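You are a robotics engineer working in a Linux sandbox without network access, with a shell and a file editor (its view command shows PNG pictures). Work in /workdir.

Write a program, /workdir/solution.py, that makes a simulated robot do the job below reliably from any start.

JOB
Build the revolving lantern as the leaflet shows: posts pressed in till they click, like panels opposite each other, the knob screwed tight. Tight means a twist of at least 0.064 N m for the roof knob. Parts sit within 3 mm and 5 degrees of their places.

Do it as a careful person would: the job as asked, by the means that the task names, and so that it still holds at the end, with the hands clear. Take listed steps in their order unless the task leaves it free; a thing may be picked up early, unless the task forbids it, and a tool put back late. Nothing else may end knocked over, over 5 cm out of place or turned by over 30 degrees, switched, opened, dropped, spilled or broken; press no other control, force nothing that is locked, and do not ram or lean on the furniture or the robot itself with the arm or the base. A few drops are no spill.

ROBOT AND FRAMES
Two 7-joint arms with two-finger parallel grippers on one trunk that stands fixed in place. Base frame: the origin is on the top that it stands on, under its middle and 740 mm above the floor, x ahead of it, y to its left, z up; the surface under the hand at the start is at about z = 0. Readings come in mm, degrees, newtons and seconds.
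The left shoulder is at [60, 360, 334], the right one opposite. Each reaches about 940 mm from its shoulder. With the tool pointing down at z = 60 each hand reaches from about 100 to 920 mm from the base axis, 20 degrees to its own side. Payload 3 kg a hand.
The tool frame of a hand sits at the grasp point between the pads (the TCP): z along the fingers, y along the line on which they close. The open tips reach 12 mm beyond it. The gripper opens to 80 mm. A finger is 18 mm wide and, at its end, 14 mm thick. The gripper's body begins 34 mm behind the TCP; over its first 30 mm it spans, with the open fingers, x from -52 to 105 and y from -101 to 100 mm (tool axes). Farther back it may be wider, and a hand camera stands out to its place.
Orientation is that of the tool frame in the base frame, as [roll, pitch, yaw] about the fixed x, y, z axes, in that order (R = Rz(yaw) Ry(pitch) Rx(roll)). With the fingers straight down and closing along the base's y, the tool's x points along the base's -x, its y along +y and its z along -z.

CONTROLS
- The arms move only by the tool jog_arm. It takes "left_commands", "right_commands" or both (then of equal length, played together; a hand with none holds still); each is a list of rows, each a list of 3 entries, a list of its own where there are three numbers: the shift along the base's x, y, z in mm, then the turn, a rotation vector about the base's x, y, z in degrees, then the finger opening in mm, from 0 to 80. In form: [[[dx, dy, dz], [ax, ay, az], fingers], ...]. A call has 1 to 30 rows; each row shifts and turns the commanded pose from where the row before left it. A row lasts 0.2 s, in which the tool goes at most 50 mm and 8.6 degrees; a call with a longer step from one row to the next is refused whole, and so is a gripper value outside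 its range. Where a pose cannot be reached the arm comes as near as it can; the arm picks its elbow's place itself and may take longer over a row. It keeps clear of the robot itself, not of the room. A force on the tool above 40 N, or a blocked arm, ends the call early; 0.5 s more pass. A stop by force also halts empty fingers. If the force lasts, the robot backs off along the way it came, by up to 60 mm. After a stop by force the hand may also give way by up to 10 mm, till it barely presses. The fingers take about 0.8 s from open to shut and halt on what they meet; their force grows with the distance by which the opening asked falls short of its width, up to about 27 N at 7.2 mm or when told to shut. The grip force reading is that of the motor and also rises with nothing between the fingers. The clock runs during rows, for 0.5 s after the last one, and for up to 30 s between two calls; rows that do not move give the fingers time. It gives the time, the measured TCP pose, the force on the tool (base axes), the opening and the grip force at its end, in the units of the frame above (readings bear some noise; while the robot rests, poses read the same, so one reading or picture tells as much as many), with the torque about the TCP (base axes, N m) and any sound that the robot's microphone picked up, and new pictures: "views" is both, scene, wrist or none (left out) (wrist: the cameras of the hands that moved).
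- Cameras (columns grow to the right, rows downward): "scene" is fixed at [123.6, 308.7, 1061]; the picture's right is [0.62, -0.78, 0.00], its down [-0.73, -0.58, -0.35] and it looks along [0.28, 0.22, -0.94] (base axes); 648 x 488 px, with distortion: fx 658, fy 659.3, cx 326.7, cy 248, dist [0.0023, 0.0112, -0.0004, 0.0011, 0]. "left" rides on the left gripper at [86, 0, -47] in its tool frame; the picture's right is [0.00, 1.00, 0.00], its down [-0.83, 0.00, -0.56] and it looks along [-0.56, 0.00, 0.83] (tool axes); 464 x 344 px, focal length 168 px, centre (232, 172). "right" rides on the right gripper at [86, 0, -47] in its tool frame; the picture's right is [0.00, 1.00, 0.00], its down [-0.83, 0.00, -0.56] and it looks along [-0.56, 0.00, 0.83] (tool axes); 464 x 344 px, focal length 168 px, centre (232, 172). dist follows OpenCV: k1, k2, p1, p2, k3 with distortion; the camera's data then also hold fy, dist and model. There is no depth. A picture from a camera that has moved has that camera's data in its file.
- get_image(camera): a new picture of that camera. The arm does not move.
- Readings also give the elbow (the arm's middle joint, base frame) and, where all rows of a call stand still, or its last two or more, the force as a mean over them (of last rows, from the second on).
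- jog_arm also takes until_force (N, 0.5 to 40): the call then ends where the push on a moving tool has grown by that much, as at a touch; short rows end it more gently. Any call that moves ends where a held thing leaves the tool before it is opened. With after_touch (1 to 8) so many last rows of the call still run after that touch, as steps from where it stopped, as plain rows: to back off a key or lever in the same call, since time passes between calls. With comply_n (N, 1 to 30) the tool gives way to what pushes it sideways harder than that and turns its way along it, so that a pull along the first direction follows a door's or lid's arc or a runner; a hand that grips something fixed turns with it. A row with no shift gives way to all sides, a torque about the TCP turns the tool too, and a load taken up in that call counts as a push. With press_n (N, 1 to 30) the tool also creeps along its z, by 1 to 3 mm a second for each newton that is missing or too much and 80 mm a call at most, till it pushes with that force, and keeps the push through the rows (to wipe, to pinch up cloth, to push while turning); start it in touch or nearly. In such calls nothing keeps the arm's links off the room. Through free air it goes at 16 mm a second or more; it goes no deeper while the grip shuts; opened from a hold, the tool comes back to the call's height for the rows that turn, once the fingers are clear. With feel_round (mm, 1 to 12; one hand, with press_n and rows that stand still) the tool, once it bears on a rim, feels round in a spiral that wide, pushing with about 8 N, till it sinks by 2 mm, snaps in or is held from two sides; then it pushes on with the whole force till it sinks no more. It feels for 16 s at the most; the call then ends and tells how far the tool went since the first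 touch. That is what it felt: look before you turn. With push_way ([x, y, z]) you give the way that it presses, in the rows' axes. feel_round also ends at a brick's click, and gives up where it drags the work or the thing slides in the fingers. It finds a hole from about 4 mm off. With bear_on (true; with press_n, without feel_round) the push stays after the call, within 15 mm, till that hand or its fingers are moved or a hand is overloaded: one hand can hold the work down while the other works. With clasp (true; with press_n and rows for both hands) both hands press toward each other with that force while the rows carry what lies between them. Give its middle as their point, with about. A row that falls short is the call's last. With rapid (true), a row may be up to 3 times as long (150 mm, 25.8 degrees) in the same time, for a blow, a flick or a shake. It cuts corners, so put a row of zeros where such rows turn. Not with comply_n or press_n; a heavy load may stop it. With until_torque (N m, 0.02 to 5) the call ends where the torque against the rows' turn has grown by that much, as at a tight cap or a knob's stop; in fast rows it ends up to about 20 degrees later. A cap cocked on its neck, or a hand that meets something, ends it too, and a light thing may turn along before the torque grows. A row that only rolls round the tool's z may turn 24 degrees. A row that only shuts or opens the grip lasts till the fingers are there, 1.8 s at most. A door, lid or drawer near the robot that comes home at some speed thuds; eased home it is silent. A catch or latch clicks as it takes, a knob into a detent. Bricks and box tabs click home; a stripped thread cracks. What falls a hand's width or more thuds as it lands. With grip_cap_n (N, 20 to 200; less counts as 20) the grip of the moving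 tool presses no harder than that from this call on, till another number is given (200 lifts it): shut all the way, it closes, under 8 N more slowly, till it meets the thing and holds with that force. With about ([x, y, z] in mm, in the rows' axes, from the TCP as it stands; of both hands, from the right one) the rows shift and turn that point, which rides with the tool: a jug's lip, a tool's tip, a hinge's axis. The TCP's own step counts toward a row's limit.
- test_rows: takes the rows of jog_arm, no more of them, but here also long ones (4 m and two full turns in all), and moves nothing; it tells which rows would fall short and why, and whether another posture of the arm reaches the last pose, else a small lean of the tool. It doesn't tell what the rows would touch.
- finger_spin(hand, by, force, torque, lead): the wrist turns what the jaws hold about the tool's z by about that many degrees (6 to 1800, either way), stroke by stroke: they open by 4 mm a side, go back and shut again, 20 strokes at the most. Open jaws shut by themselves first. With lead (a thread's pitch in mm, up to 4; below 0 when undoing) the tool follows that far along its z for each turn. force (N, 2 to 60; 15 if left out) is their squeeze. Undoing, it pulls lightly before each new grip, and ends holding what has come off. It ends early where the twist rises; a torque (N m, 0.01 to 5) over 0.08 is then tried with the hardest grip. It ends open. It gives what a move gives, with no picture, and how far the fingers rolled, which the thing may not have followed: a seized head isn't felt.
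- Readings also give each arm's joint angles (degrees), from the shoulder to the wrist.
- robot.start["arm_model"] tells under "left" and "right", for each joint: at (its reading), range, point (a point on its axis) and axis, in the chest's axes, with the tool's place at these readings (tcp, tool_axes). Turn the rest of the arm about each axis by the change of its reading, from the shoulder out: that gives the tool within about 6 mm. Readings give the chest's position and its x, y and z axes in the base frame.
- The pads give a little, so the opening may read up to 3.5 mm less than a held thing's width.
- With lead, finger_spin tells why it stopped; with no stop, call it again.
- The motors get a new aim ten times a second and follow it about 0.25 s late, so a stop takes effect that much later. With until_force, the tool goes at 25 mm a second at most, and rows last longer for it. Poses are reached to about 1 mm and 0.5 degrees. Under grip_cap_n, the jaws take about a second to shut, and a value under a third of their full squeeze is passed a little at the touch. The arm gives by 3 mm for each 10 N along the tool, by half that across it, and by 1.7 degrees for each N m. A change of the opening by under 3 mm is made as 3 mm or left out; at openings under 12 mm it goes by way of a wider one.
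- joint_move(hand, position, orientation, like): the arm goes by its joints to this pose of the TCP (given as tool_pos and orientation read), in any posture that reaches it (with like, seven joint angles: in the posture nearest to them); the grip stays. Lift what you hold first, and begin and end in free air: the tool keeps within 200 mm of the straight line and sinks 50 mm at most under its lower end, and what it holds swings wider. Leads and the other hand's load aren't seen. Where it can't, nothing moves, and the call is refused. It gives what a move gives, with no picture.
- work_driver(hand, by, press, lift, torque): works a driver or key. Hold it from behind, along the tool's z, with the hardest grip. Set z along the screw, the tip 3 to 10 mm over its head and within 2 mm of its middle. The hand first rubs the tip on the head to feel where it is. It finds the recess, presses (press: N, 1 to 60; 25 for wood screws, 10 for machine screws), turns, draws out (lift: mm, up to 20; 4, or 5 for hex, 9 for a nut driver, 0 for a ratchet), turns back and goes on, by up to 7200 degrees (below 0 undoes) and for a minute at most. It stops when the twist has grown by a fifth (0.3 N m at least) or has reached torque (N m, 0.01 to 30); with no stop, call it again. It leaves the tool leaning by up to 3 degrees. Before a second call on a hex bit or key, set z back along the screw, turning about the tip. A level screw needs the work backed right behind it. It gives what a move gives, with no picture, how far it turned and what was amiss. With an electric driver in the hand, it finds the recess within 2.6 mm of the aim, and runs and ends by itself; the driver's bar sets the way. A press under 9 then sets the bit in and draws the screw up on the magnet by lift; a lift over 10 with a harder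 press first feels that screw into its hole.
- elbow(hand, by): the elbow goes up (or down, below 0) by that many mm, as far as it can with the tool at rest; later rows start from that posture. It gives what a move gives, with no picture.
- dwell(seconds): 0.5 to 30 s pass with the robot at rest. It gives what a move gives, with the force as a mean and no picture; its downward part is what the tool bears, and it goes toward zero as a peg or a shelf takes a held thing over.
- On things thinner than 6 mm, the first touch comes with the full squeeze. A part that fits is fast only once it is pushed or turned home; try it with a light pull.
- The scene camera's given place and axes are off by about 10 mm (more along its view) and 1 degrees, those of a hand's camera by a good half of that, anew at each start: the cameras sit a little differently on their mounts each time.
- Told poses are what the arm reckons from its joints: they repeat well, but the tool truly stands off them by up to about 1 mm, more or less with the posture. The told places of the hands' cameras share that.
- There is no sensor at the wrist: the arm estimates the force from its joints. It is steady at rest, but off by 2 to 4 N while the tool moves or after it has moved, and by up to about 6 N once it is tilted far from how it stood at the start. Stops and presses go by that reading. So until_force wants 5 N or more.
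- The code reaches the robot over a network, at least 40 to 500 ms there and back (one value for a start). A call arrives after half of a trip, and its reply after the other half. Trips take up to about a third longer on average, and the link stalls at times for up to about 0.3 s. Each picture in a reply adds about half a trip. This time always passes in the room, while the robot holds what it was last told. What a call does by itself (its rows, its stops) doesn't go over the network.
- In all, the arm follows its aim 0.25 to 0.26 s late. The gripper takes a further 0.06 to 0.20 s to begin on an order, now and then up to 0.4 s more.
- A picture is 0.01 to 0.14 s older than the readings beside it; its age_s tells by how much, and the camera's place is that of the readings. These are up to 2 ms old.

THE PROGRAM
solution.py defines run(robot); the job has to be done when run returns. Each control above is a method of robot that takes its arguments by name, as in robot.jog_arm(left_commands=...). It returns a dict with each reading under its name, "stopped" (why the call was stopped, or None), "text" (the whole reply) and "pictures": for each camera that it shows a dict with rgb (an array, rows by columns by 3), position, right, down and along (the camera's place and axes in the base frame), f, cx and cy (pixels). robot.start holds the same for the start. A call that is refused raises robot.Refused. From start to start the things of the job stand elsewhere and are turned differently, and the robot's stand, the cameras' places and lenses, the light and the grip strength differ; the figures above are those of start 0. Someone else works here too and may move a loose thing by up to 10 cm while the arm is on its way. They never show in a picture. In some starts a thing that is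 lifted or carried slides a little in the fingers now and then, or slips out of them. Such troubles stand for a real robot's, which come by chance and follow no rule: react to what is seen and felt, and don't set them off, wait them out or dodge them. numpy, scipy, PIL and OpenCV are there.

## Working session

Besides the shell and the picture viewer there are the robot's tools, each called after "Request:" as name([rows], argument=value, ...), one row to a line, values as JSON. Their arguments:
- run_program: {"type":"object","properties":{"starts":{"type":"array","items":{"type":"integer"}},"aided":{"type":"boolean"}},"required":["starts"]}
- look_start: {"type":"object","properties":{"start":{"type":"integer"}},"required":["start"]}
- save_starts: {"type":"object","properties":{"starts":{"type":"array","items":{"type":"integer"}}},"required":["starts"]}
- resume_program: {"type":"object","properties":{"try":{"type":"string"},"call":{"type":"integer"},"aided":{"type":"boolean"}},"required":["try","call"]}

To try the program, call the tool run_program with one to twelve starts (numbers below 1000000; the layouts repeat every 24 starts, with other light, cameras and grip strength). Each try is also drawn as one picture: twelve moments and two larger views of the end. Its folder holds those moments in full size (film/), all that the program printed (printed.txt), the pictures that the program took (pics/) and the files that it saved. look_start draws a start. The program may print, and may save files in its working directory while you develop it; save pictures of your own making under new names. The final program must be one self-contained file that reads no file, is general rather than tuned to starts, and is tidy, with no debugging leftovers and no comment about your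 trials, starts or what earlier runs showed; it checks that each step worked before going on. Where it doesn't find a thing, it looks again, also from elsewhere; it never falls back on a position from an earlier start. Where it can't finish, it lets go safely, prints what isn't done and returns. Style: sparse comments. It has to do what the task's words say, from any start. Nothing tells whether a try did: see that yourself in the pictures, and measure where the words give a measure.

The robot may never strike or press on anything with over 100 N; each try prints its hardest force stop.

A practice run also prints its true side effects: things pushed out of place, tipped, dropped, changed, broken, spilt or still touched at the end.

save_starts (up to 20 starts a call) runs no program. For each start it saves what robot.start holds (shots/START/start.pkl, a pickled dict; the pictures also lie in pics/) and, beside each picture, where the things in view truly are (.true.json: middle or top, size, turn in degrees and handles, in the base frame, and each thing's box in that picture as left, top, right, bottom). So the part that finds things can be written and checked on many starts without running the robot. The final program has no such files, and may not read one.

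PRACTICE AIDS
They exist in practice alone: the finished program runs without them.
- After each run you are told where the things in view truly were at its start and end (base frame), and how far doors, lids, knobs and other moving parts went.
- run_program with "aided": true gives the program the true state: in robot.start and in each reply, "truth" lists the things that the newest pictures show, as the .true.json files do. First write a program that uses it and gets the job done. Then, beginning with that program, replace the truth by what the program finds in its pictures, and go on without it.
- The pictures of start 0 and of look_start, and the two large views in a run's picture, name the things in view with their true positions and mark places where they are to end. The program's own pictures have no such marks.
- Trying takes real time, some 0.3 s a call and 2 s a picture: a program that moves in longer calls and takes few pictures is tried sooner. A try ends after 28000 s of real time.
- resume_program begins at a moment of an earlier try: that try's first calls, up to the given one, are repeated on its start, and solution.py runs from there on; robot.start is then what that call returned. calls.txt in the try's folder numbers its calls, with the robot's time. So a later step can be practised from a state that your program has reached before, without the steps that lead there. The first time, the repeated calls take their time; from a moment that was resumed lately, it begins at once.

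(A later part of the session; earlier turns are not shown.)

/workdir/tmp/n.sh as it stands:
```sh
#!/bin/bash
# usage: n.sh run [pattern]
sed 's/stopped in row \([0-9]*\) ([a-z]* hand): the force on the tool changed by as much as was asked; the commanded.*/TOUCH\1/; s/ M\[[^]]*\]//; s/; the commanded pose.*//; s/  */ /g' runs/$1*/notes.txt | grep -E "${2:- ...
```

```bash
cd /workdir; tmp/n.sh 050_start15 "^(spin|knob|off|in |MISS|PEEK)| truth (roof knob|lantern base)|err knob" 190 | tail -19;  for s in 2_ 3 7 9; do tmp/n.sh 050_start${s%_} "^(spin|in )" 120 | tail -5 | cut -c1-110; echo; done; sed 's/  */ /g' runs/050_start15/notes.txt | grep "^spin" | cut -c1-330; grep -n finger_spin runs/050_start15/calls.txt
```

```text
off [ 0.29 -1.05 -0.07] [ 0.35 -0.05 -0.54]
in 136.79 l t876 [403.3 214.9 193. ] F[-0.2 -1.2 0.6] gap 21.2/42 TOUCH7
 truth lantern base [403.0, 215.0, 11.0] -41.00 0 [0.0, 22.0]
PEEK roof [([403.0, 215.0, 11.0], 0), ([403.0, 215.0, 87.0], 0)]
 err knob [-0.9 -0.5 0.3] tilt 0 0.9
 err knob [ 0.2 -0.2 0.8] tilt 1 0.9
off [ 0.22 -1.3 0.24] [-0.92 0.02 0.24]
 err knob [-0.3 -0.6 0.2] tilt 1 0.6
off [-0.28 -0.05 -0.19] [ 0.3 0.52 -0.29]
in 203.52 l t1185 [402.2 214.6 216.9] F[ 1.6 -0.2 -1.2] gap 24.4/41 TOUCH5
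spin l t1254 [402.6 214.3 216.6] F[ 2.2 -1.4 -2.3] gap 38.8/0 fingers rolled: 1180.0 | strokes: 7
spin l t1319 [401.8 214.9 214.1] F[ 1.6 -0.5 -1.3] gap 38.8/0 fingers rolled: 900.0 | strokes: 6
spin l t1342 [401.9 213.4 213.9] F[ 1.7 -0.3 -1.3] gap 38.8/0 fingers rolled: 64.0 | strokes: 3 | stopped: the twist at the wrist rose to the torque asked for
spin l t1356 [402.2 213.8 213.5] F[ 2.3 0.3 -1.1] gap 39.2/0 fingers rolled: 2.0 | strokes: 2 | stopped: the twist at the wrist rose to the torque asked for
knob 0.70 [-0.42 -0.22 -0.06]
 truth roof knob [403.0, 214.0, 215.0] 150.00 0 [197.0, 233.0]
 truth lantern base [402.0, 214.0, 11.0] -43.00 0 [0.0, 22.0]
 truth roof knob [403.0, 214.0, 215.0] 150.00 0 [197.0, 233.0]
PEEK knob [([402.0, 214.0, 11.0], 0), ([398.0, 213.0, 87.0], 4)]
in 203.43 r t1180 [241.1 -70.1 217.8] F[0.8 0.9 2.1] gap 25.0/33 TOUCH5
spin r t1249 [240.9 -69. 218.4] F[1.5 1.8 1.5] gap 39.7/0 fingers rolled: 1030.0 | strokes: 7
spin r t1315 [240. -70.9 215.6] F[ 0.6 -0.2 1.4] gap 38.4/0 fingers rolled: 900.0 | strokes: 6
spin r t1350 [240.8 -71.3 216.2] F[1. 1. 0.7] gap 38.1/0 fingers rolled: 209.0 | strokes: 4 | stopped: the twi
spin r t1362 [240.8 -71. 216.3] F[-0.9 0. 1.9] gap 39.4/0 fingers rolled: 11.0 | strokes: 2 | stopped: the twi

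in 202.80 r t929 [241.4 -10.6 217.9] F[ 1.5 -2. 2.8] gap 24.6/30 TOUCH5
spin r t996 [241.1 -11.2 216.2] F[ 1. -0.7 2.2] gap 38.9/0 fingers rolled: 1070.0 | strokes: 7
spin r t1060 [240.3 -10.9 213.2] F[ 2.4 -2.7 2.7] gap 38.9/0 fingers rolled: 900.0 | strokes: 6
spin r t1094 [240.7 -11.7 212.6] F[ 0.9 -1.4 -0.2] gap 38.9/0 fingers rolled: 184.0 | strokes: 4 | stopped: th
spin r t1106 [240.9 -12.2 212.4] F[ 2. -1.5 1.2] gap 39.2/0 fingers rolled: 2.0 | strokes: 2 | stopped: the tw

in 203.78 r t1313 [227.8 -20. 217.4] F[-0.2 2.5 0.2] gap 24.8/26 TOUCH5
spin r t1380 [227.8 -20. 217.9] F[-0.4 -0.6 0.6] gap 38.6/0 fingers rolled: 990.0 | strokes: 7
spin r t1446 [227.6 -20.7 216.3] F[ 2.5 -0.8 -0.2] gap 38.6/0 fingers rolled: 900.0 | strokes: 6
spin r t1482 [227.3 -19.8 215.3] F[0.4 0.9 0.6] gap 38.6/0 fingers rolled: 251.0 | strokes: 4 | stopped: the t
spin r t1495 [227.4 -19.9 215.3] F[ 0.6 1.9 -1.6] gap 38.6/0 fingers rolled: 2.0 | strokes: 2 | stopped: the t

in 203.43 l t992 [199. -60.7 217.9] F[-0.9 -0.1 1.4] gap 24.4/28 TOUCH5
spin l t1061 [198.5 -58.9 216.9] F[0.3 1.3 0.1] gap 38.6/0 fingers rolled: 1060.0 | strokes: 7
spin l t1129 [199.2 -59.2 215.4] F[-0.2 -0.3 1.1] gap 38.6/0 fingers rolled: 900.0 | strokes: 6
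spin l t1163 [199.2 -59.8 214.8] F[ 0.3 0.3 -1.4] gap 38.6/0 fingers rolled: 184.0 | strokes: 4 | stopped: the
spin l t1175 [198.9 -59.3 214.8] F[0. 0. 0.2] gap 38.9/0 fingers rolled: 2.0 | strokes: 2 | stopped: the twist

spin l t1254 [402.6 214.3 216.6] F[ 2.2 -1.4 -2.3] M[0.18, 0.21, -0.15] gap 38.8/0 fingers rolled: 1180.0 | strokes: 7
spin l t1319 [401.8 214.9 214.1] F[ 1.6 -0.5 -1.3] M[0.05, 0.1, -0.2] gap 38.8/0 fingers rolled: 900.0 | strokes: 6
spin l t1342 [401.9 213.4 213.9] F[ 1.7 -0.3 -1.3] M[0.12, 0.26, -0.05] gap 38.8/0 fingers rolled: 64.0 | strokes: 3 | stopped: the twist at the wrist rose to the torque asked for
spin l t1356 [402.2 213.8 213.5] F[ 2.3 0.3 -1.1] M[0.1, 0.09, -0.11] gap 39.2/0 fingers rolled: 2.0 | strokes: 2 | stopped: the twist at the wrist rose to the torque asked for
656:656 1254.0 s finger_spin
657:657 1318.7 s finger_spin
658:658 1342.5 s finger_spin
659:659 1355.8 s finger_spin
```

```bash
cd /workdir; ls; wc -l src/*; cat fin; cat mk; ls runs | tail -20
```

```text
__pycache__
dev
fin
mk
pics
runs
shots
solution.py
src
start0
tmp
truth.pkl
    89 src/a_geom.py
   207 src/b_vision.py
   221 src/c_parts.py
   218 src/d_arm.py
    97 src/e_space.py
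   318 src/f_find.py
   444 src/g_handle.py
   216 src/g_look.py
   119 src/g_right.py
   324 src/h_build.py
    14 src/i_run.py
  2267 total
#!/usr/bin/env python3
import ast,glob,subprocess,sys
src=''.join(open(f).read() for f in sorted(glob.glob('/workdir/src/[a-i]_*.py')))
lines=src.split('\n'); drop=set()
for n in ast.walk(ast.parse(src)):
    if isinstance(n,ast.Expr) and isinstance(n.value,ast.Call) and isinstance(n.value.func,ast.Attribute) and n.value.func.attr in('note','truth','check') and getattr(n.value.func.value,'id','')=='self':
        drop|=set(range(n.lineno,n.end_lineno+1))
    elif isinstance(n,ast.Assign) and isinstance(n.targets[0],ast.Attribute) and n.targets[0].attr in('refusal','last'):
        drop|=set(range(n.lineno,n.end_lineno+1))
    elif isinstance(n,ast.FunctionDef) and n.name=='note':
        drop|=set(range(n.lineno,n.end_lineno+2))
out='\n'.join(l for i,l in enumerate(lines,1) if i not in drop)
ast.parse(out); dst=sys.argv[1] if len(sys.argv)>1 else '/workdir/solution.py'
open(dst,'w').write(out); subprocess.run(['python3','/workdir/dev/lint.py',dst]); print(out.count('\n'),'lines')
#!/bin/bash
cat src/[a-h]_*.py dev/dlib.py dev/$1.py > solution.py && python3 dev/lint.py solution.py
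046_start7
046_start8
047_start0
047_start6
047_start8
048_start0
048_start13
048_start18
048_start20
048_start21
048_start22
048_start23
048_start8
049_start0
050_start1
050_start15
050_start2
050_start3
050_start7
050_start9
```

```bash
cd /workdir; cat src/h_build.py src/i_run.py
```

```text
# ---------------------------------------------------------------- building

# Height over its seat from which a part can strike, how far short of the seat it counts as in, and the push to send it home.
FITS = {"lamp": (8, 5, 8), "spindle": (16, 7, 0), "drum": (67, 6, 0), "post": (13, 7, 0), "panel": (110, 18, 6),
        "frame": (14, 7, 10), "roof": (10, 5, 10), "knob": (11, 9, 0)}
SIDES = [flat(yaw=yaw) @ flat(0, SOCKET, BASE_TOP) for yaw in SQUARE]
LEAD, TIGHT = 1.0, 0.064


class Builder(Righter):
    sure = False

    def loose(self, kind, colour=None):
        return [t for t in self.things if t.kind == kind and t.seat is None and colour in (None, t.colour)]

    def fitted(self, kind):
        return [t for t in self.things if t.kind == kind and t.seat is not None]

    def track_lantern(self, views):
        """Corrects the lantern's place if the views show it; gives the share of its edges that they show."""
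        share, frame = self.refit_lantern(views)
        if share < 0.72:
            share, frame = max((share, frame), self.refit_lantern(views, 8.0, (16, 10, 6, 3, 2)), key=lambda entry: entry[0])
        self.place_lantern(frame if share > 0.55 else self.base.frame)
        return share

    def aim(self, load):
        view = load.arm.view()
        self.refit_held(load, view)
        if self.track_lantern([view]) < 0.42 and not self.sure:
            raise Lost(self.base, "is not seen where it was")

    def lower(self, load, seat, offset):
        """Brings the held part down on its seat; gives how far above it the part has stopped."""
        arm, entry = load.arm, FITS[load.thing.kind][0]

        def goal(height):
            return moved(self.base.frame @ seat, height * UP + offset) @ inverse(load.held)

        self.aim(load)
        for look, height in enumerate((entry + 14, entry + 6, entry + 8, entry + 8, entry + 8)):
            self.settle(arm, goal(height), look=True, until_force=10)
            self.aim(load)
            off = inverse(moved(self.base.frame @ seat, height * UP + offset)) @ load.frame
            self.note("off", off[:3, 3], turn_of(off))
            if look and np.linalg.norm(off[:2, 3]) < 1.8 and np.linalg.norm(turn_of(off)) < 1.5:
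                break
        brisk = [goal(entry + 3), goal(5)]
        gentle = [goal(2.8 if load.thing.kind == "post" else -5 - load.slid)]
        arm.jog(arm.rows(brisk, None, 5) + arm.rows(gentle, brisk[-1], 2.5), until_force=7)
        self.note("in", load.frame[2, 3], arm=arm)
        self.check_load()
        return load.frame[2, 3] - seat[2, 3]

    def press(self, arm, force):
        """Pushes down with that force and eases off, but not so far that the lantern is lifted; true at a click."""
        arm.jog(arm.rest_rows(9), press_n=force, push_way=[0, 0, -1])
        self.note("press", arm=arm)
        heard = arm.heard
        arm.go(moved(arm.tool, 0.3 * max(arm.force[2] - 6, 0) * UP), step=4, rest=1)
        return heard or arm.heard

    def click(self, load):
        """Lets go of a post and presses on its shoulders; a gripped post would jerk the drum off as it snaps in."""
        arm, shoulders = load.arm, apply(load.frame, (0, 0, 124.5))
        self.load, load.thing.frame = None, moved(load.frame, -2.8 * UP)
        arm.grip(32)
        tips = apply(arm.tool, (np.clip(-40 * arm.tool[2, 0], -8, 8), 0, 12))
        arm.go(moved(arm.tool, shoulders - tips), step=15)
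        arm.grip(10)
        load.fast = load.fast or any(self.press(arm, force) for force in (16, 24, 30, 30))
        if not load.fast:
            self.doubts.append("a post was not heard to click")
        arm.go(moved(arm.tool, 6 * UP), step=4)
        arm.grip(32)
        arm.go(moved(arm.tool, 32 * UP), step=15, look=True)

    def insert(self, load, seat):
        arm, kind = load.arm, load.thing.kind
        entry, within, push = FITS[kind]
        for attempt, offset in enumerate(((0, 0), (0, 0), (2, 0), (-2, 0), (0, 1.5), (0, -1.5), (4, 0), (-4, 0))):
            offset = unit(arm.tool[:3, :2].T * (1, 1, 0)).T @ offset
            if kind == "drum" and attempt:
                offset = offset / 2 + self.spindle_tip(arm) - apply(self.base.frame @ seat, (0, 0, 66)) * (1, 1, 0)
            left = self.lower(load, seat, offset)
            load.fast |= kind == "post" and arm.heard
            if left < within:
                break
            self.note("MISS", kind, left)
            arm.go(moved(arm.tool, (max(entry - left, 0) + 18) * UP), step=6, look=True)
            self.check_load()
        else:
            raise Blocked("the %s does not go into its place" % kind)
        if push and left > 1:
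            self.press(arm, push)

    def spindle_tip(self, arm):
        """Moves the drum out of the camera's way to see where the spindle points."""
        start = arm.tool
        arm.go(moved(start, -55 * start[:3, 0] * (1, 1, 0)), step=20, rest=1, look=True)
        self.check_load()
        frame = self.refit_leaning(self.fitted("spindle")[0], [arm.view()])[1]
        arm.go(start, step=20, rest=1, look=True)
        return apply(frame, (0, 0, 104)) * (1, 1, 0)

    def deliver(self, load, seats, top):
        """Carries the held part to the best of the seats and puts it in; gives the seat's number and the part's frame there."""
        arm, kind = load.arm, load.thing.kind
        turned = [(index, seat @ flat(yaw=yaw)) for index, seat in enumerate(seats) for yaw in GRIPS[kind][4]]

        def test(arm, tool, slant, index, seat):
            return self.way(arm, moved(tool, -4 * UP), top) and (tool, index, seat)

        for _ in range(3):
            tools = [self.base.frame @ seat @ inverse(load.held) for _, seat in turned]
            prices = self.rate(arm, tools, load.gap + 14, self.space(load.thing), top)[0][0]
            choice = self.pick([(price, arm, tool, np.zeros(3), *entry) for price, tool, entry in zip(prices, tools, turned)], test)
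            if not choice:
                break
            tool, index, seat = choice
            try:
                self.travel(arm, moved(tool, (FITS[kind][0] + 55) * UP), top, look=True)
                arm.make_way([moved(tool, -4 * UP)])
                self.insert(load, seat)
                return index, seat
            except Blocked as setback:
                self.note("Blocked:", setback)
                self.shunned.append((arm, tool, np.zeros(3)))
                arm.go(moved(arm.tool, max(top - arm.tool[2, 3], 20) * UP), step=20)
        self.hindered.append((arm, load.thing))
        self.put_back(load)
        raise Lost(load.thing, "could not be brought to its place")

    def install(self, kind, seats, colour=None):
        """Puts a part of that kind on one of the seats, given in the base's frame, and tells on which."""
        thing, trouble = max(self.loose(kind, colour), key=lambda t: np.linalg.norm(t.slot[:2, 3]) if t.holder else 0), None
        self.sure = False
        for _ in range(8):
            try:
                if isinstance(trouble, Lost) and trouble.thing is self.base:
                    before = self.base.frame
                    self.find(self.base)
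                    self.sure = apart(before, self.base.frame) < 4
                if trouble or kind == "knob":
                    self.find(thing)
                arm, grasp, slant, top, _ = self.prepare(thing, [self.base.frame @ seat for seat in seats])
                load = self.take(arm, thing, grasp, slant, top)
                index, seat = self.deliver(load, seats, top)
                if kind == "post" and not self.fitted("post"):
                    self.make_room(load, seat)
                if kind == "knob":
                    self.screw(load, seat)
                elif kind == "post":
                    self.click(load)
                else:
                    self.release()
                self.truth(arm, thing.kind, "base", "drum", near=self.base.place)
                self.confirm(load, seat)
                return index
            except Setback as setback:
                self.note("Setback:", setback)
                trouble = setback
                self.back_off()
        raise Failed("the %s could not be fitted: %s" % (kind, trouble))

    def confirm(self, load, seat):
        """Counts the part as fitted if the camera shows it in its seat, if need be from other sides."""
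        arm, thing = load.arm, load.thing
        left, views = thing.frame, [arm.view()]
        for again in (False, True):
            if again:
                arm.opening = 80.0
                views = self.look_at(arm, apply(left, (0, 0, 20)), (-50, 70), (200, 240, 280), -12) or views
            thing.seat, thing.frame = seat, self.base.frame @ seat
            if self.track_lantern(views) < 0.5 and again:
                self.search_lantern(views)
            leaning = thing.kind in ("spindle", "drum")
            share, frame = self.refit_leaning(thing, views) if leaning else self.refit(thing, views, 1.0)
            off = inverse(thing.frame) @ frame
            self.note("seat", thing.kind, share, off[:3, 3], turn_of(off))
            seen = share > FAIR[thing.kind] - 0.05 and (leaning or np.linalg.norm(off[:3, 3]) < 3 and lean_of(off) < 4)
            if seen or again and load.fast:
                if thing.kind in ("lamp", "roof"):
                    thing.seat = inverse(self.base.frame) @ frame
                    self.place_lantern(self.base.frame)
                thing.holder, thing.grip = None, "tip" if thing.kind == "drum" else thing.kind
                return
        thing.seat, thing.frame = None, left
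        raise Lost(thing, "does not sit right")

    def straighten(self, thing, allowed=2):
        """Sets the spindle, or the drum with it, upright where it has tipped in the lamp's hole; false if it is gone."""
        views, best = [self.active.view()], 0.0
        for _ in range(6):
            upright = self.base.frame @ thing.seat
            share, frame = self.refit_leaning(thing, views)
            best = max(best, share)
            self.truth(self.active, thing.kind, "base", near=self.base.place)
            try:
                if share < FAIR[thing.kind] - 0.05:
                    self.active.opening = 80.0
                    views = self.look_at(self.active, apply(upright, (0, 0, 55)), (-30, 60), (170, 200, 240), -26) or views
                elif lean_of(frame) < allowed:
                    return True
                else:
                    thing.frame = frame
                    plan = self.choose(thing, [upright])
                    if not plan:
                        break
                    arm, grasp, slant, top, _ = plan
                    load = self.seize(arm, thing, grasp, slant, top)
                    arm.go(upright @ inverse(load.held), step=2, swing=1, rest=2)
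                    self.release()
                    views, best = [arm.view()], 0.0
            except Setback as setback:
                self.note("Setback:", setback)
                self.back_off()
                views = [self.active.view()]
            self.track_lantern(views)
        self.doubts.append("the %s may not stand upright" % thing.kind)
        return best > FAIR[thing.kind] - 0.15

    def keep_drum(self):
        """Makes sure that the drum is still on its spindle, and puts it back there if it is not."""
        drum, = self.fitted("drum")
        if not self.straighten(drum, 9):
            seat, drum.seat, drum.grip = drum.seat, None, "drum"
            self.find(drum)
            self.straighten(*self.fitted("spindle"))
            self.install("drum", [seat])

    def awkwardness(self, places):
        """The left arm's strain at the hardest of the later steps, with the lantern at each of these places."""
        holds = [[side @ pose((0, 0, 101), downward(yaw, tilt)) for yaw in (0, 180) for tilt in (0, 10)] for side in SIDES]
        holds.append([pose((0, 0, 210), downward(yaw)) for yaw in SQUARE])
        tools = np.array([flat(*place, 0, yaw_of(self.base.frame)) @ np.array(holds) for place in places])
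        crowding = np.maximum(290 - self.arms[1].bearing(places)[1], 0) / 12
        return self.arms[0].strain(tools.reshape(-1, 4, 4)).reshape(tools.shape[:3]).min(2).max(1) + crowding ** 2

    def make_room(self, load, seat):
        """Slides the lantern by its first post away from the robot, where no hand could finish it."""
        arm, place = load.arm, self.base.place[:2]
        if self.awkwardness([place])[0] < 3:
            return
        free = self.clearance(self.base, *[t for t in self.things if t.seat is not None], load.thing)
        tall = np.minimum(cv2.distanceTransform((self.clutter < 90).astype(np.uint8), cv2.DIST_L2, 5), 45) * CELL
        spots = GRID[::3, ::3][free[::3, ::3] > 104]
        way = place + np.linspace(0.25, 1, 8)[:, None, None] * (spots - place)
        spots = np.vstack([place, spots[free[cells(way)].min(0) > min(102, free[cells(place)] - 3)]])
        spots = spots[np.argsort(np.linalg.norm(spots - place, axis=1))[:200]]
        price = 8 * self.awkwardness(spots) + 0.1 * np.linalg.norm(spots - place, axis=1) - 0.4 * tall[cells(spots)]
        start = arm.tool
        arm.go(moved(start, np.append(spots[price.argmin()] - place, 0)), step=8, rest=1, until_force=16)
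        self.note("dragged", spots[price.argmin()], arm=arm)
        self.place_lantern(arm.tool @ inverse(start) @ self.base.frame)
        load.fast |= arm.heard
        arm.grip(32, look=True)
        self.track_lantern([arm.view()])
        load.held = inverse(arm.tool) @ moved(self.base.frame @ seat, 2.8 * UP)

    def spin(self, arm, by, torque):
        """Turns the knob along its thread; gives how far, and why it stopped, if it did."""
        reading = arm.call("finger_spin", hand=arm.hand, by=by, force=15, torque=torque, lead=np.sign(by) * LEAD)
        arm.opening = float(GRIPS["knob"][2])
        self.note("spin", arm=arm)
        return abs(reading["fingers rolled"]), reading["stopped"] or ""

    def screw(self, load, seat):
        """Runs the knob down until a second, harder try turns it no further; undoes it if it is not home then."""
        arm, knob, self.load = load.arm, load.thing, None
        for _ in range(6):
            if "torque" in self.spin(arm, 1800, TIGHT * 1.5)[1]:
                turned, why = self.spin(arm, 60, TIGHT * 2)
                load.fast = turned < 20 and "torque" in why
            there = arm.gap > GRIPS["knob"][1] + 10.5  # the jaws end a spin some 12 mm wider than what they turned
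            if load.fast or not there:
                break
        views = [arm.view()]
        self.track_lantern(views)
        home = self.base.frame @ seat
        starts = [flat(*place[:2, 3], home[2, 3] + z) for place in (home, arm.tool) for z in range(8)]
        share, knob.frame = max((self.refit(knob, views, 1.5, (3, 2, 2), start) for start in starts), key=lambda entry: entry[0])
        self.note("knob", share, knob.place - home[:3, 3])
        self.truth(arm, "knob", near=self.base.place)
        if not there or share > FAIR["knob"] + 0.1 and knob.place[2] - home[2, 3] > 3.5:
            load.fast = False
        for _ in range(3 * (there and not load.fast)):
            if self.spin(arm, -1800, TIGHT * 3)[1]:
                break
        arm.grip(GRIPS["knob"][2])
        arm.go(moved(arm.tool, 50 * UP), step=15, look=True)
        if not load.fast:
            raise Lost(knob, "is not tight on the roof")

    def build(self):
        self.install("lamp", [flat(z=14)])
        axis = flat(*self.fitted("lamp")[0].seat[:2, 3])
        self.install("spindle", [axis @ flat(z=20)])
        self.straighten(*self.fitted("spindle"))
        self.install("drum", [axis @ flat(z=58)])
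        sockets = [flat(*corner, 9) for corner in CORNERS]
        while sockets:
            sockets.pop(self.install("post", sockets))
            self.keep_drum()
        first = self.install("panel", SIDES, "red")
        self.install("panel", [SIDES[first - 2]], "red")
        sides = [SIDES[first - 1], SIDES[first - 3]]
        while sides:
            sides.pop(self.install("panel", sides, "yellow"))
        self.install("frame", [flat(z=132)])
        self.straighten(*self.fitted("drum"))
        self.install("roof", [flat(z=136)])
        self.install("knob", [self.fitted("roof")[0].seat @ flat(z=61)])

    def retire(self):
        """Lets go of what is held and takes the hand away."""
        if self.active:
            try:
                self.back_off()
                self.park(self.active)
            except (Failed, self.robot.Refused) as trouble:
                self.doubts.append("the %s hand may not be clear: %s" % (self.active.hand, trouble))


def run(robot):
    builder = Builder(robot)
    try:
        builder.survey()
        builder.build()
        print("The lantern is built.")
    except Exception as trouble:
        missing = [kind for kind in FITS if builder.loose(kind) or not builder.things]
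        print("Not finished: %s. Still to fit: %s." % (trouble, ", ".join(missing)))
    builder.retire()
    for doubt in builder.doubts:
        print("In doubt: %s." % doubt)
```

```bash
cd /workdir; cat dev/e16.py; cat dev/dlib.py; tail -25 runs/050_start15/notes.txt | cut -c1-420; tail -22 runs/050_start15/calls.txt | cut -c1-260
```

```text
class Dev(Logged,Builder):
    skipped=None
    def install(self,kind,seats,colour=None):
        if colour=='yellow' and len(seats)==2:
            far=[apply(self.base.frame@s,(0,0,0))[:2] for s in seats]
            k=int(np.argmin([min(np.linalg.norm(f-a.shoulder[:2]) for a in self.arms[:1]) for f in far])); self.skipped=seats[k]; return k
        r=super().install(kind,seats,colour)
        if kind in('roof','knob'): self.peek(kind)
        return r
    def peek(self,tag):
        arm=self.active; side=self.base.frame@self.skipped; out=unit((side[:3,3]-self.base.place)*(1,1,0)); arm.opening=80.
        az=np.degrees(np.arctan2(-out[1],-out[0])); S=self.space()
        T=[pose(apply(self.base.frame,(0,0,90))-downward(az+o,t)@(d*MOUNT_AXES[:,2]+MOUNT),downward(az+o,t)) for o in (180,160,200,0,20,-20) for t in (0,12,24,-45,-60) for d in (230,280,340)]
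        T=[t for t in T if (t@pose(MOUNT))[:3,3]@out-self.base.place@out>110]
        P=self.rate(arm,T,80,S,300)[0][0] if T else []
        for k in np.argsort(P)[:12]:
            if P[k]<20 and self.way(arm,T[k],300):
                self.travel(arm,T[k],300,look=True)
                D=[(t['centre'],t['tilt']) for t in arm.reading.get('truth',[]) if t['name'] in('picture drum','lantern base')]
                self.note('PEEK',tag,D)
                if len(D)>1: return
        self.note('PEEK none')
def run(robot):
    d=Dev(robot)
    try: d.survey(); d.compare(); d.build(); d.note('DONE')
    except Exception: d.note('EXC',traceback.format_exc()[-900:])
    try: d.retire()
    except Exception: d.note('EXC',traceback.format_exc()[-900:])
    d.note('doubts',d.doubts); d.dump()
import pickle, traceback, time
np.set_printoptions(precision=2, suppress=True, linewidth=190)
NAMES={'lantern base':'base','round lamp':'lamp','brass spindle':'spindle','picture drum':'drum','top frame':'frame','lantern roof':'roof','grooved post':'post','roof knob':'knob','red lantern panel':'panel','yellow lantern panel':'panel'}
_call=Arm.call
def _logged(self,name,**k):
    r=_call(self,name,**k)
    if 'passed its limit' in r['text'] or 'leant' in r['text']:
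        open('notes.txt','a').write('HARD %s t%.0f %s %s %s\n'%(name,r['clock'],self.hand,self.tool[:3,3].round(),[l[:150] for l in r['text'].split('\n') if 'its limit' in l or 'leant' in l]))
    return r
Arm.call=_logged
class Logged:
    LOG=[]; VIEWS=[]; TEXT=[]
    def note(self,*words,arm=None,entries=None,**data):
        s=' '.join(('%.2f'%w if isinstance(w,float) else str(w)) for w in words)
        if arm is not None:
            r=arm.reading; extra=[l for l in r['text'].split('\n') if l.strip() and not l.startswith(('clock','left_','right_','chest','left joints','right joints','stops so'))]
            s+=' %s t%.0f %s F%s M%s gap %.1f/%.0f %s'%(arm.hand[0],r['clock'],arm.tool[:3,3].round(1),arm.force,r[arm.hand+'_moment'],arm.gap,r[arm.hand+'_grasp_force'],' | '.join(extra)[:260])
        if entries is not None:
            names={id(v):k for k,v in SHAPES.items()}; E=[]
            for e in entries:
                if not any(e[0] is v for v in self.VIEWS): self.VIEWS.append(e[0])
                E.append(([e[0] is v for v in self.VIEWS].index(True),e[1],names.get(id(e[2])),e[3],[(names.get(id(a)),b) for a,b in e[4]]))
            s='#%d '%len(self.LOG)+s; self.LOG.append(E)
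        self.TEXT.append(s); open('notes.txt','a').write(s+'\n')
    def dump(self):
        V=[dict(v.__dict__,rgb=v.rgb.astype(np.uint8),fingers=None) for v in self.VIEWS]
        pickle.dump((V,self.LOG),open('log.pkl','wb'))
    def truth(self,arm,*kinds,near=None):
        for t in arm.reading.get('truth',[]):
            if NAMES.get(t['name']) in kinds and (near is None or np.hypot(*(np.array(t['centre'][:2])-near[:2]))<110): self.note('    truth',t['name'],t['centre'],t['yaw'],t['tilt'],t['foot_top_z'])
    def check(self,load):
        h={'lamp':12,'spindle':52,'drum':29,'post':68.5,'panel':54,'frame':5.5,'roof':36,'knob':18}[load.thing.kind]; c=apply(load.frame,(0,0,h))
        for t in load.arm.reading.get('truth',[]):
            if NAMES.get(t['name'])==load.thing.kind and np.linalg.norm(c-t['centre'])<30: self.note('    err',load.thing.kind,((t['centre']-c)@load.arm.tool[:3,:3]).round(1),'tilt',t['tilt'],'%.1f'%lean_of(load.frame))
    def from_truth(self,tr):
        T=[]
        for t in tr:
            k=NAMES.get(t['name']); c=t['centre']
            if not k:
                if 'leaflet' in t['name']:
                    loc=apply(inverse(flat(c[0],c[1],0,t['yaw'])),lift(GRID,0)); m=(abs(loc[...,0])<210)&(abs(loc[...,1])<97)
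                    self.clutter[m]=np.maximum(self.clutter[m],np.minimum((loc[...,1][m]+97)*1.9,265))
                elif 'hold' not in t['name']:
                    loc=apply(inverse(flat(c[0],c[1],0,t['yaw'])),lift(GRID,0)); m=(abs(loc[...,0])<t['size'][0]/2+2)&(abs(loc[...,1])<t['size'][1]/2+2)
                    self.clutter[m]=np.maximum(self.clutter[m],t['foot_top_z'][1])
                continue
            F=flat(c[0],c[1],t['foot_top_z'][0],t['yaw'])
            if k=='knob': F=flat(c[0],c[1],13,t['yaw'])@pose((0,0,0),turn((0,90,0)))@pose((0,0,-18))
            T.append(Thing(k,F,t['name'].split()[0] if k=='panel' else None))
        P=sorted([t for t in T if t.kind=='post'],key=lambda t:t.place[0]); T.append(Thing('rack',flat(*P[1].place[:2],0,yaw_of(P[1].frame)+90)))
        P=[t for t in T if t.kind=='panel']; T.append(Thing('stand',flat(*np.mean([p.place[:2] for p in P],0),0,yaw_of(P[0].frame))))
        self.things=T; self.base=[t for t in T if t.kind=='base'][0]
        self.table=(GRID[...,1]<max(t.place[1] for t in T)+70)&(GRID[...,0]<700)
    def compare(self):
        for t in self.robot.start.get('truth',[]):
            k=NAMES.get(t['name']); C=[u for u in self.things if u.kind==k and (u.colour or '') in t['name']]
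            if C:
                d=min(np.hypot(*(apply(u.frame,(0,0,18))-t['centre'])[:2]) for u in C)
                if d>4: self.note('    OFF',t['name'],'%.0f'%d)
        pickle.dump(self.robot.start.get('truth',[]),open('truth.pkl','wb'))
#176 refit knob [-1.   -0.47 -0.01 -0.   -0.    0.  ] 0.28
#177 refit knob [-1.08 -0.5   0.01  0.   -0.    0.  ] 0.31
#178 refit knob [-0.2  -0.14 -0.19  0.    0.    0.  ] 0.33
#179 refit knob [-0.64 -0.29 -0.16 -0.   -0.    0.  ] 0.33
#180 refit knob [ 0.53 -0.03 -0.07 -0.    0.01  0.  ] 0.70
#181 refit knob [ 1.53  0.27 -0.18  0.    0.    0.  ] 0.67
#182 refit knob [ 1.21  0.41 -0.43 -0.    0.    0.  ] 0.45
#183 refit knob [-0.19 -0.37 -0.02 -0.   -0.    0.  ] 0.32
#184 refit knob [-0.28 -0.39 -0.01 -0.   -0.    0.  ] 0.31
#185 refit knob [-0.23 -0.35 -0.01 -0.   -0.    0.  ] 0.31
#186 refit knob [-0.11 -0.26  0.09 -0.   -0.   -0.  ] 0.34
#187 refit knob [ 0.25 -0.12 -0.18 -0.   -0.    0.  ] 0.33
knob 0.70 [-0.42 -0.22 -0.06]
    truth roof knob [403.0, 214.0, 215.0] 150.00 0 [197.0, 233.0]
    truth lantern base [402.0, 214.0, 11.0] -43.00 0 [0.0, 22.0]
    truth picture drum [398.0, 213.0, 87.0] 95.00 4 [56.0, 118.0]
    truth roof knob [403.0, 214.0, 215.0] 150.00 0 [197.0, 233.0]
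#188 lantern [-0.24  0.36  0.24 -0.01  0.01 -0.11] 0.95
#189 refit knob [-0.6  -0.34  0.02 -0.    0.    0.  ] 0.77
seat knob 0.77 [0.11 0.69 0.02] [0. 0. 0.]
PEEK knob [([402.0, 214.0, 11.0], 0), ([398.0, 213.0, 87.0], 4)]
DONE
posture left 29.45 [ 36. -10.  31. 150. -48.  78. -37.] [ 68.  -8.   0. 150. -51.  82. -35.]
posture left 49.86 [-95.  13. -60. 103.   8. 100.  -8.] [-150.    7.    0.  103.    0.  100.    0.]
doubts []
651 1176.9 s jog_arm
652 1177.1 s test_rows
653 1180.5 s jog_arm
654 1182.5 s jog_arm
655 1184.8 s jog_arm
656 1254.0 s finger_spin
657 1318.7 s finger_spin
658 1342.5 s finger_spin
659 1355.8 s finger_spin
660 1356.0 s get_image
661 1358.0 s jog_arm
662 1359.6 s jog_arm
663 1360.3 s test_rows
664 1360.5 s test_rows
665 1363.3 s jog_arm
666 1364.8 s jog_arm
667 1365.7 s jog_arm
668 1366.0 s test_rows
669 1373.4 s jog_arm
670 1376.9 s jog_arm
671 1378.2 s elbow
672 1380.0 s jog_arm
```

```bash
cd /workdir; cat src/d_arm.py
```

```text
# ---------------------------------------------------------------- arms

MOUNT = np.array([86.0, 0.0, -47.0])
MOUNT_AXES = turn((0, -34.24, 0)) @ turn((0, 0, 90))
HAND_CORNERS = np.array([(x, y, z) for z in (-42, -85) for x, y in
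                         ((110, 0), (-54, 0), (22, 102), (22, -102), (-22, 102), (-22, -102))])


class Failed(Exception):
    pass


class Setback(Failed):
    """Something went wrong that another try may mend."""


class Blocked(Setback):
    pass


class Lost(Setback):
    def __init__(self, thing, how):
        super().__init__("the %s %s" % (thing.kind, how))
        self.thing = thing


class Arm:
    def __init__(self, robot, hand):
        self.robot, self.hand, self.reading = robot, hand, robot.start
        model = robot.start["arm_model"][hand]
        self.axes = unit(model["axis"])
        self.points = np.array(model["point"]) + robot.start["chest position"]
        self.rest = np.array(model["at"])
        self.limits = np.array(model["range"])
        axes = Rotation.from_matrix(np.transpose(model["tool_axes"])).as_matrix()
        self.rest_tool = pose(np.add(model["tcp"], robot.start["chest position"]), axes)
        self.shoulder = self.points[0]
        self.sense = np.sign(self.axes[0, 2])
        self.opening = 80.0
        self.refusal = None
        self.lens = np.zeros(6)

    @property
    def tool(self):
        angles = self.reading[self.hand + "_orientation"]
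        return pose(self.reading[self.hand + "_tool_pos"], Rotation.from_euler("xyz", angles, degrees=True).as_matrix())

    @property
    def gap(self):
        return self.reading[self.hand + "_finger_gap"]

    @property
    def force(self):
        return np.array(self.reading[self.hand + "_wrist_force"])

    @property
    def joints(self):
        return np.array(self.reading[self.hand + "_joint angles"])

    @property
    def heard(self):
        return any(word in line for line in self.reading["text"].split("\n") if line.startswith("heard")
                   for word in ("snap", "click"))

    def chain(self, joints):
        """Tool poses and each joint's axis and point, for many sets of joint angles."""
        frames = np.tile(np.eye(4), (len(joints), 1, 1))
        axes, points = [], []
        for axis, point, angle in zip(self.axes, self.points, np.radians(joints - self.rest).T):
            axes.append(frames[:, :3, :3] @ axis)
            points.append(frames[:, :3, :3] @ point + frames[:, :3, 3])
            link = np.tile(np.eye(4), (len(joints), 1, 1))
            link[:, :3, :3] = Rotation.from_rotvec(angle[:, None] * axis).as_matrix()
            link[:, :3, 3] = point - link[:, :3, :3] @ point
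            frames = frames @ link
        return frames @ self.rest_tool, np.stack(axes, 1), np.stack(points, 1)

    def bearing(self, position):
        offset = np.asarray(position)[..., :2] - self.shoulder[:2]
        return np.degrees(np.arctan2(offset[..., 1], offset[..., 0])), np.linalg.norm(offset, axis=-1)

    def solve(self, tools):
        """Elbow-up joint angles for many tool poses, and how far each falls short."""
        tools = np.asarray(tools)
        heading = self.bearing(tools[:, :3, 3] - 200 * tools[:, :3, 2])[0]
        yaw = np.degrees(np.arctan2(-tools[:, 0, 1], tools[:, 1, 1]))
        joints = np.tile([0.0, 15.0, 0.0, 115.0, 0.0, 50.0, 0.0], (len(tools), 1))
        joints[:, 0] = self.sense * heading
        joints[:, 6] = wrap(self.sense * (heading - yaw) + 45) - 45
        for _ in range(30):
            reached, axes, points = self.chain(joints)
            twist = Rotation.from_matrix(tools[:, :3, :3] @ reached[:, :3, :3].transpose(0, 2, 1)).as_rotvec()
            error = np.hstack([(tools - reached)[:, :3, 3], 300 * twist])
            slopes = np.concatenate([np.cross(axes, reached[:, None, :3, 3] - points), 300 * axes], 2)
            slopes[:, 2] = 0
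            step = np.linalg.solve(slopes @ slopes.transpose(0, 2, 1) + 150 * np.eye(7), slopes @ error[..., None])[..., 0]
            joints += np.degrees(step) / np.maximum(1, np.abs(step).max(1, keepdims=True) / 0.3)
            joints[:, 3] = np.clip(joints[:, 3], 30, 200)
        return joints, np.linalg.norm(error, axis=1)

    def strain(self, tools):
        """Zero for an easy pose; grows near the arm's limits and the robot's body, and is 20 or more beyond them."""
        tools = np.asarray(tools)
        joints, short = self.solve(tools)
        low = (np.array([-140, -180, -1, 50, -80, -10, -145]) - joints) / np.array([15, 20, 1, 16, 50, 18, 43])
        high = (joints - np.array([140, 75, 1, 159, 80, 150, 55])) / np.array([15, 20, 1, 12, 50, 18, 43])
        high[:, 3] = np.minimum(high[:, 3], 1.24)
        over = np.maximum(np.maximum(low, high), 0)
        wrist = tools[:, :3, 3] - 210 * tools[:, :3, 2]
        corners = HAND_CORNERS @ tools[:, :3, :3].transpose(0, 2, 1) + tools[:, None, :3, 3]
        near = [(350 - np.linalg.norm(wrist - self.shoulder, axis=1)) / 72,
                (np.where(corners[..., 2] < 160, 106, 85) - self.bearing(corners)[1]).max(1) / 18]
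        column = self.shoulder[:2] * (1, -1)
        near.append((210 - np.linalg.norm(wrist[:, :2] - column, axis=1)) / 26)
        near.append((130 - np.linalg.norm(corners[..., :2] - column, axis=2).min(1)) / 20)
        near.append((85 - np.linalg.norm(corners[..., :2], axis=2).min(1)) / 30)
        near.append((170 - np.linalg.norm(wrist[:, :2], axis=1)) / 40)
        over = np.column_stack([over, np.maximum(np.transpose(near), 0)])
        beyond = (over[:, :-4] > 1.25).any(1) | (over > 2.2).any(1)
        return (over ** 2).sum(1) * 2.5 + 20 * beyond + np.minimum(short / 2, 50) * (short > 2)

    def rows(self, tools, start=None, step=45.0, swing=8.0):
        rows, last = [], self.tool if start is None else start
        for tool in tools:
            shift, twist, count = stride(last, tool, step, swing)
            rows += [[shift.tolist(), twist.tolist(), float(self.opening)]] * count
            last = tool
        return rows

    def rest_rows(self, count):
        return [[[0.0] * 3, [0.0] * 3, float(self.opening)]] * count

    def call(self, name, **arguments):
        self.reading = getattr(self.robot, name)(**arguments)
        return self.reading

    def jog(self, rows, look=False, **options):
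        """Plays the rows; true if all of them ran without a stop."""
        for first in range(0, len(rows), 30):
            if look and first + 30 >= len(rows):
                options["views"] = "wrist"
            self.call("jog_arm", **{self.hand + "_commands": rows[first:first + 30]}, **options)
            if self.reading["stopped"] or "out of reach" in self.reading["text"]:
                return False
        return True

    def go(self, *tools, step=45.0, swing=8.0, rest=0, look=False, **options):
        return self.jog(self.rows(tools, None, step, swing) + self.rest_rows(rest + look), look, **options)

    def grip(self, opening, **options):
        self.opening = float(np.clip(opening, 0, 80))
        return self.jog(self.rest_rows(2), **options)

    def view(self):
        picture = self.reading.get("pictures", {}).get(self.hand)
        if picture is None:
            picture = self.robot.get_image(camera=self.hand)["pictures"][self.hand]
        view = View(picture, self.hand, self.tool, self.gap)
        view.told = pose(apply(self.tool, MOUNT), view.told[:3, :3])
        view.camera = view.told @ nudge(self.lens)
        return view

    def arc(self, start, goal, height, reach):
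        """Poses from over the start to over the goal: round the shoulder, within `reach` and without winding the wrist up."""
        (a0, r0), (a1, r1) = self.bearing(start[:3, 3]), self.bearing(goal[:3, 3])
        yaws, leans = [], []
        for tool, angle in ((start, a0), (goal, a1)):
            yaw = np.degrees(np.arctan2(-tool[0, 1], tool[1, 1]))
            yaws.append(angle - self.sense * (wrap(self.sense * (angle - yaw) + 45) - 45))
            leans.append(turn_of(downward(yaw).T @ tool[:3, :3]))
        z0, z1 = max(start[2, 3], height), max(goal[2, 3], height)
        count = int(max(1, np.ceil(abs(a1 - a0) / 20), np.ceil(abs(yaws[1] - yaws[0]) / 40)))
        tools = []
        for t in np.linspace(0, 1, count + 1):
            angle, radius = np.radians(a0 + t * (a1 - a0)), r0 + t * (r1 - r0)
            radius += (np.clip(radius, 380, reach) - radius) * min(1, 2.5 * min(t, 1 - t)) * min(1, abs(a1 - a0) / 40)
            x, y = self.shoulder[:2] + radius * np.array([np.cos(angle), np.sin(angle)])
            axes = downward(yaws[0] + t * (yaws[1] - yaws[0])) @ turn(leans[0] + t * (leans[1] - leans[0]))
            tools.append(pose((x, y, z0 + t * (z1 - z0)), axes))
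        return tools

    def reaches(self, tools):
        try:
            reply = self.robot.test_rows(**{self.hand + "_commands": self.rows(tools, None, 2000, 170)})
        except self.robot.Refused:
            return False
        self.refusal = reply["text"][:200]
        return "every row is in reach" in reply["text"]

    def swing(self, tool):
        angles = Rotation.from_matrix(tool[:3, :3]).as_euler("xyz", degrees=True)
        try:
            self.call("joint_move", hand=self.hand, position=tool[:3, 3].tolist(), orientation=angles.tolist(),
                      like=self.solve([tool])[0][0].tolist())
        except self.robot.Refused:
            raise Blocked("the %s hand has no way to %s" % (self.hand, tool[:3, 3].round()))

    def elbows(self):
        """Where the elbow is, and where it would be in the plain posture."""
        return self.chain(np.vstack([self.joints, self.solve([self.tool])[0]]))[2][:, 3]

    def swivel(self):
        return float(np.linalg.norm(np.subtract(*self.elbows())))

    def make_way(self, tools):
        """Shifts the elbow until the poses can be reached."""
        for by in (-25.0, -35.0, 60.0):
            if self.reaches(tools):
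                return
            with contextlib.suppress(self.robot.Refused):
                self.call("elbow", hand=self.hand, by=by)

    def raise_elbow(self):
        now, plain = self.elbows()
        if np.linalg.norm(plain - now) > 70 and plain[2] > now[2] + 3:
            self.call("elbow", hand=self.hand, by=float(plain[2] - now[2]))
```

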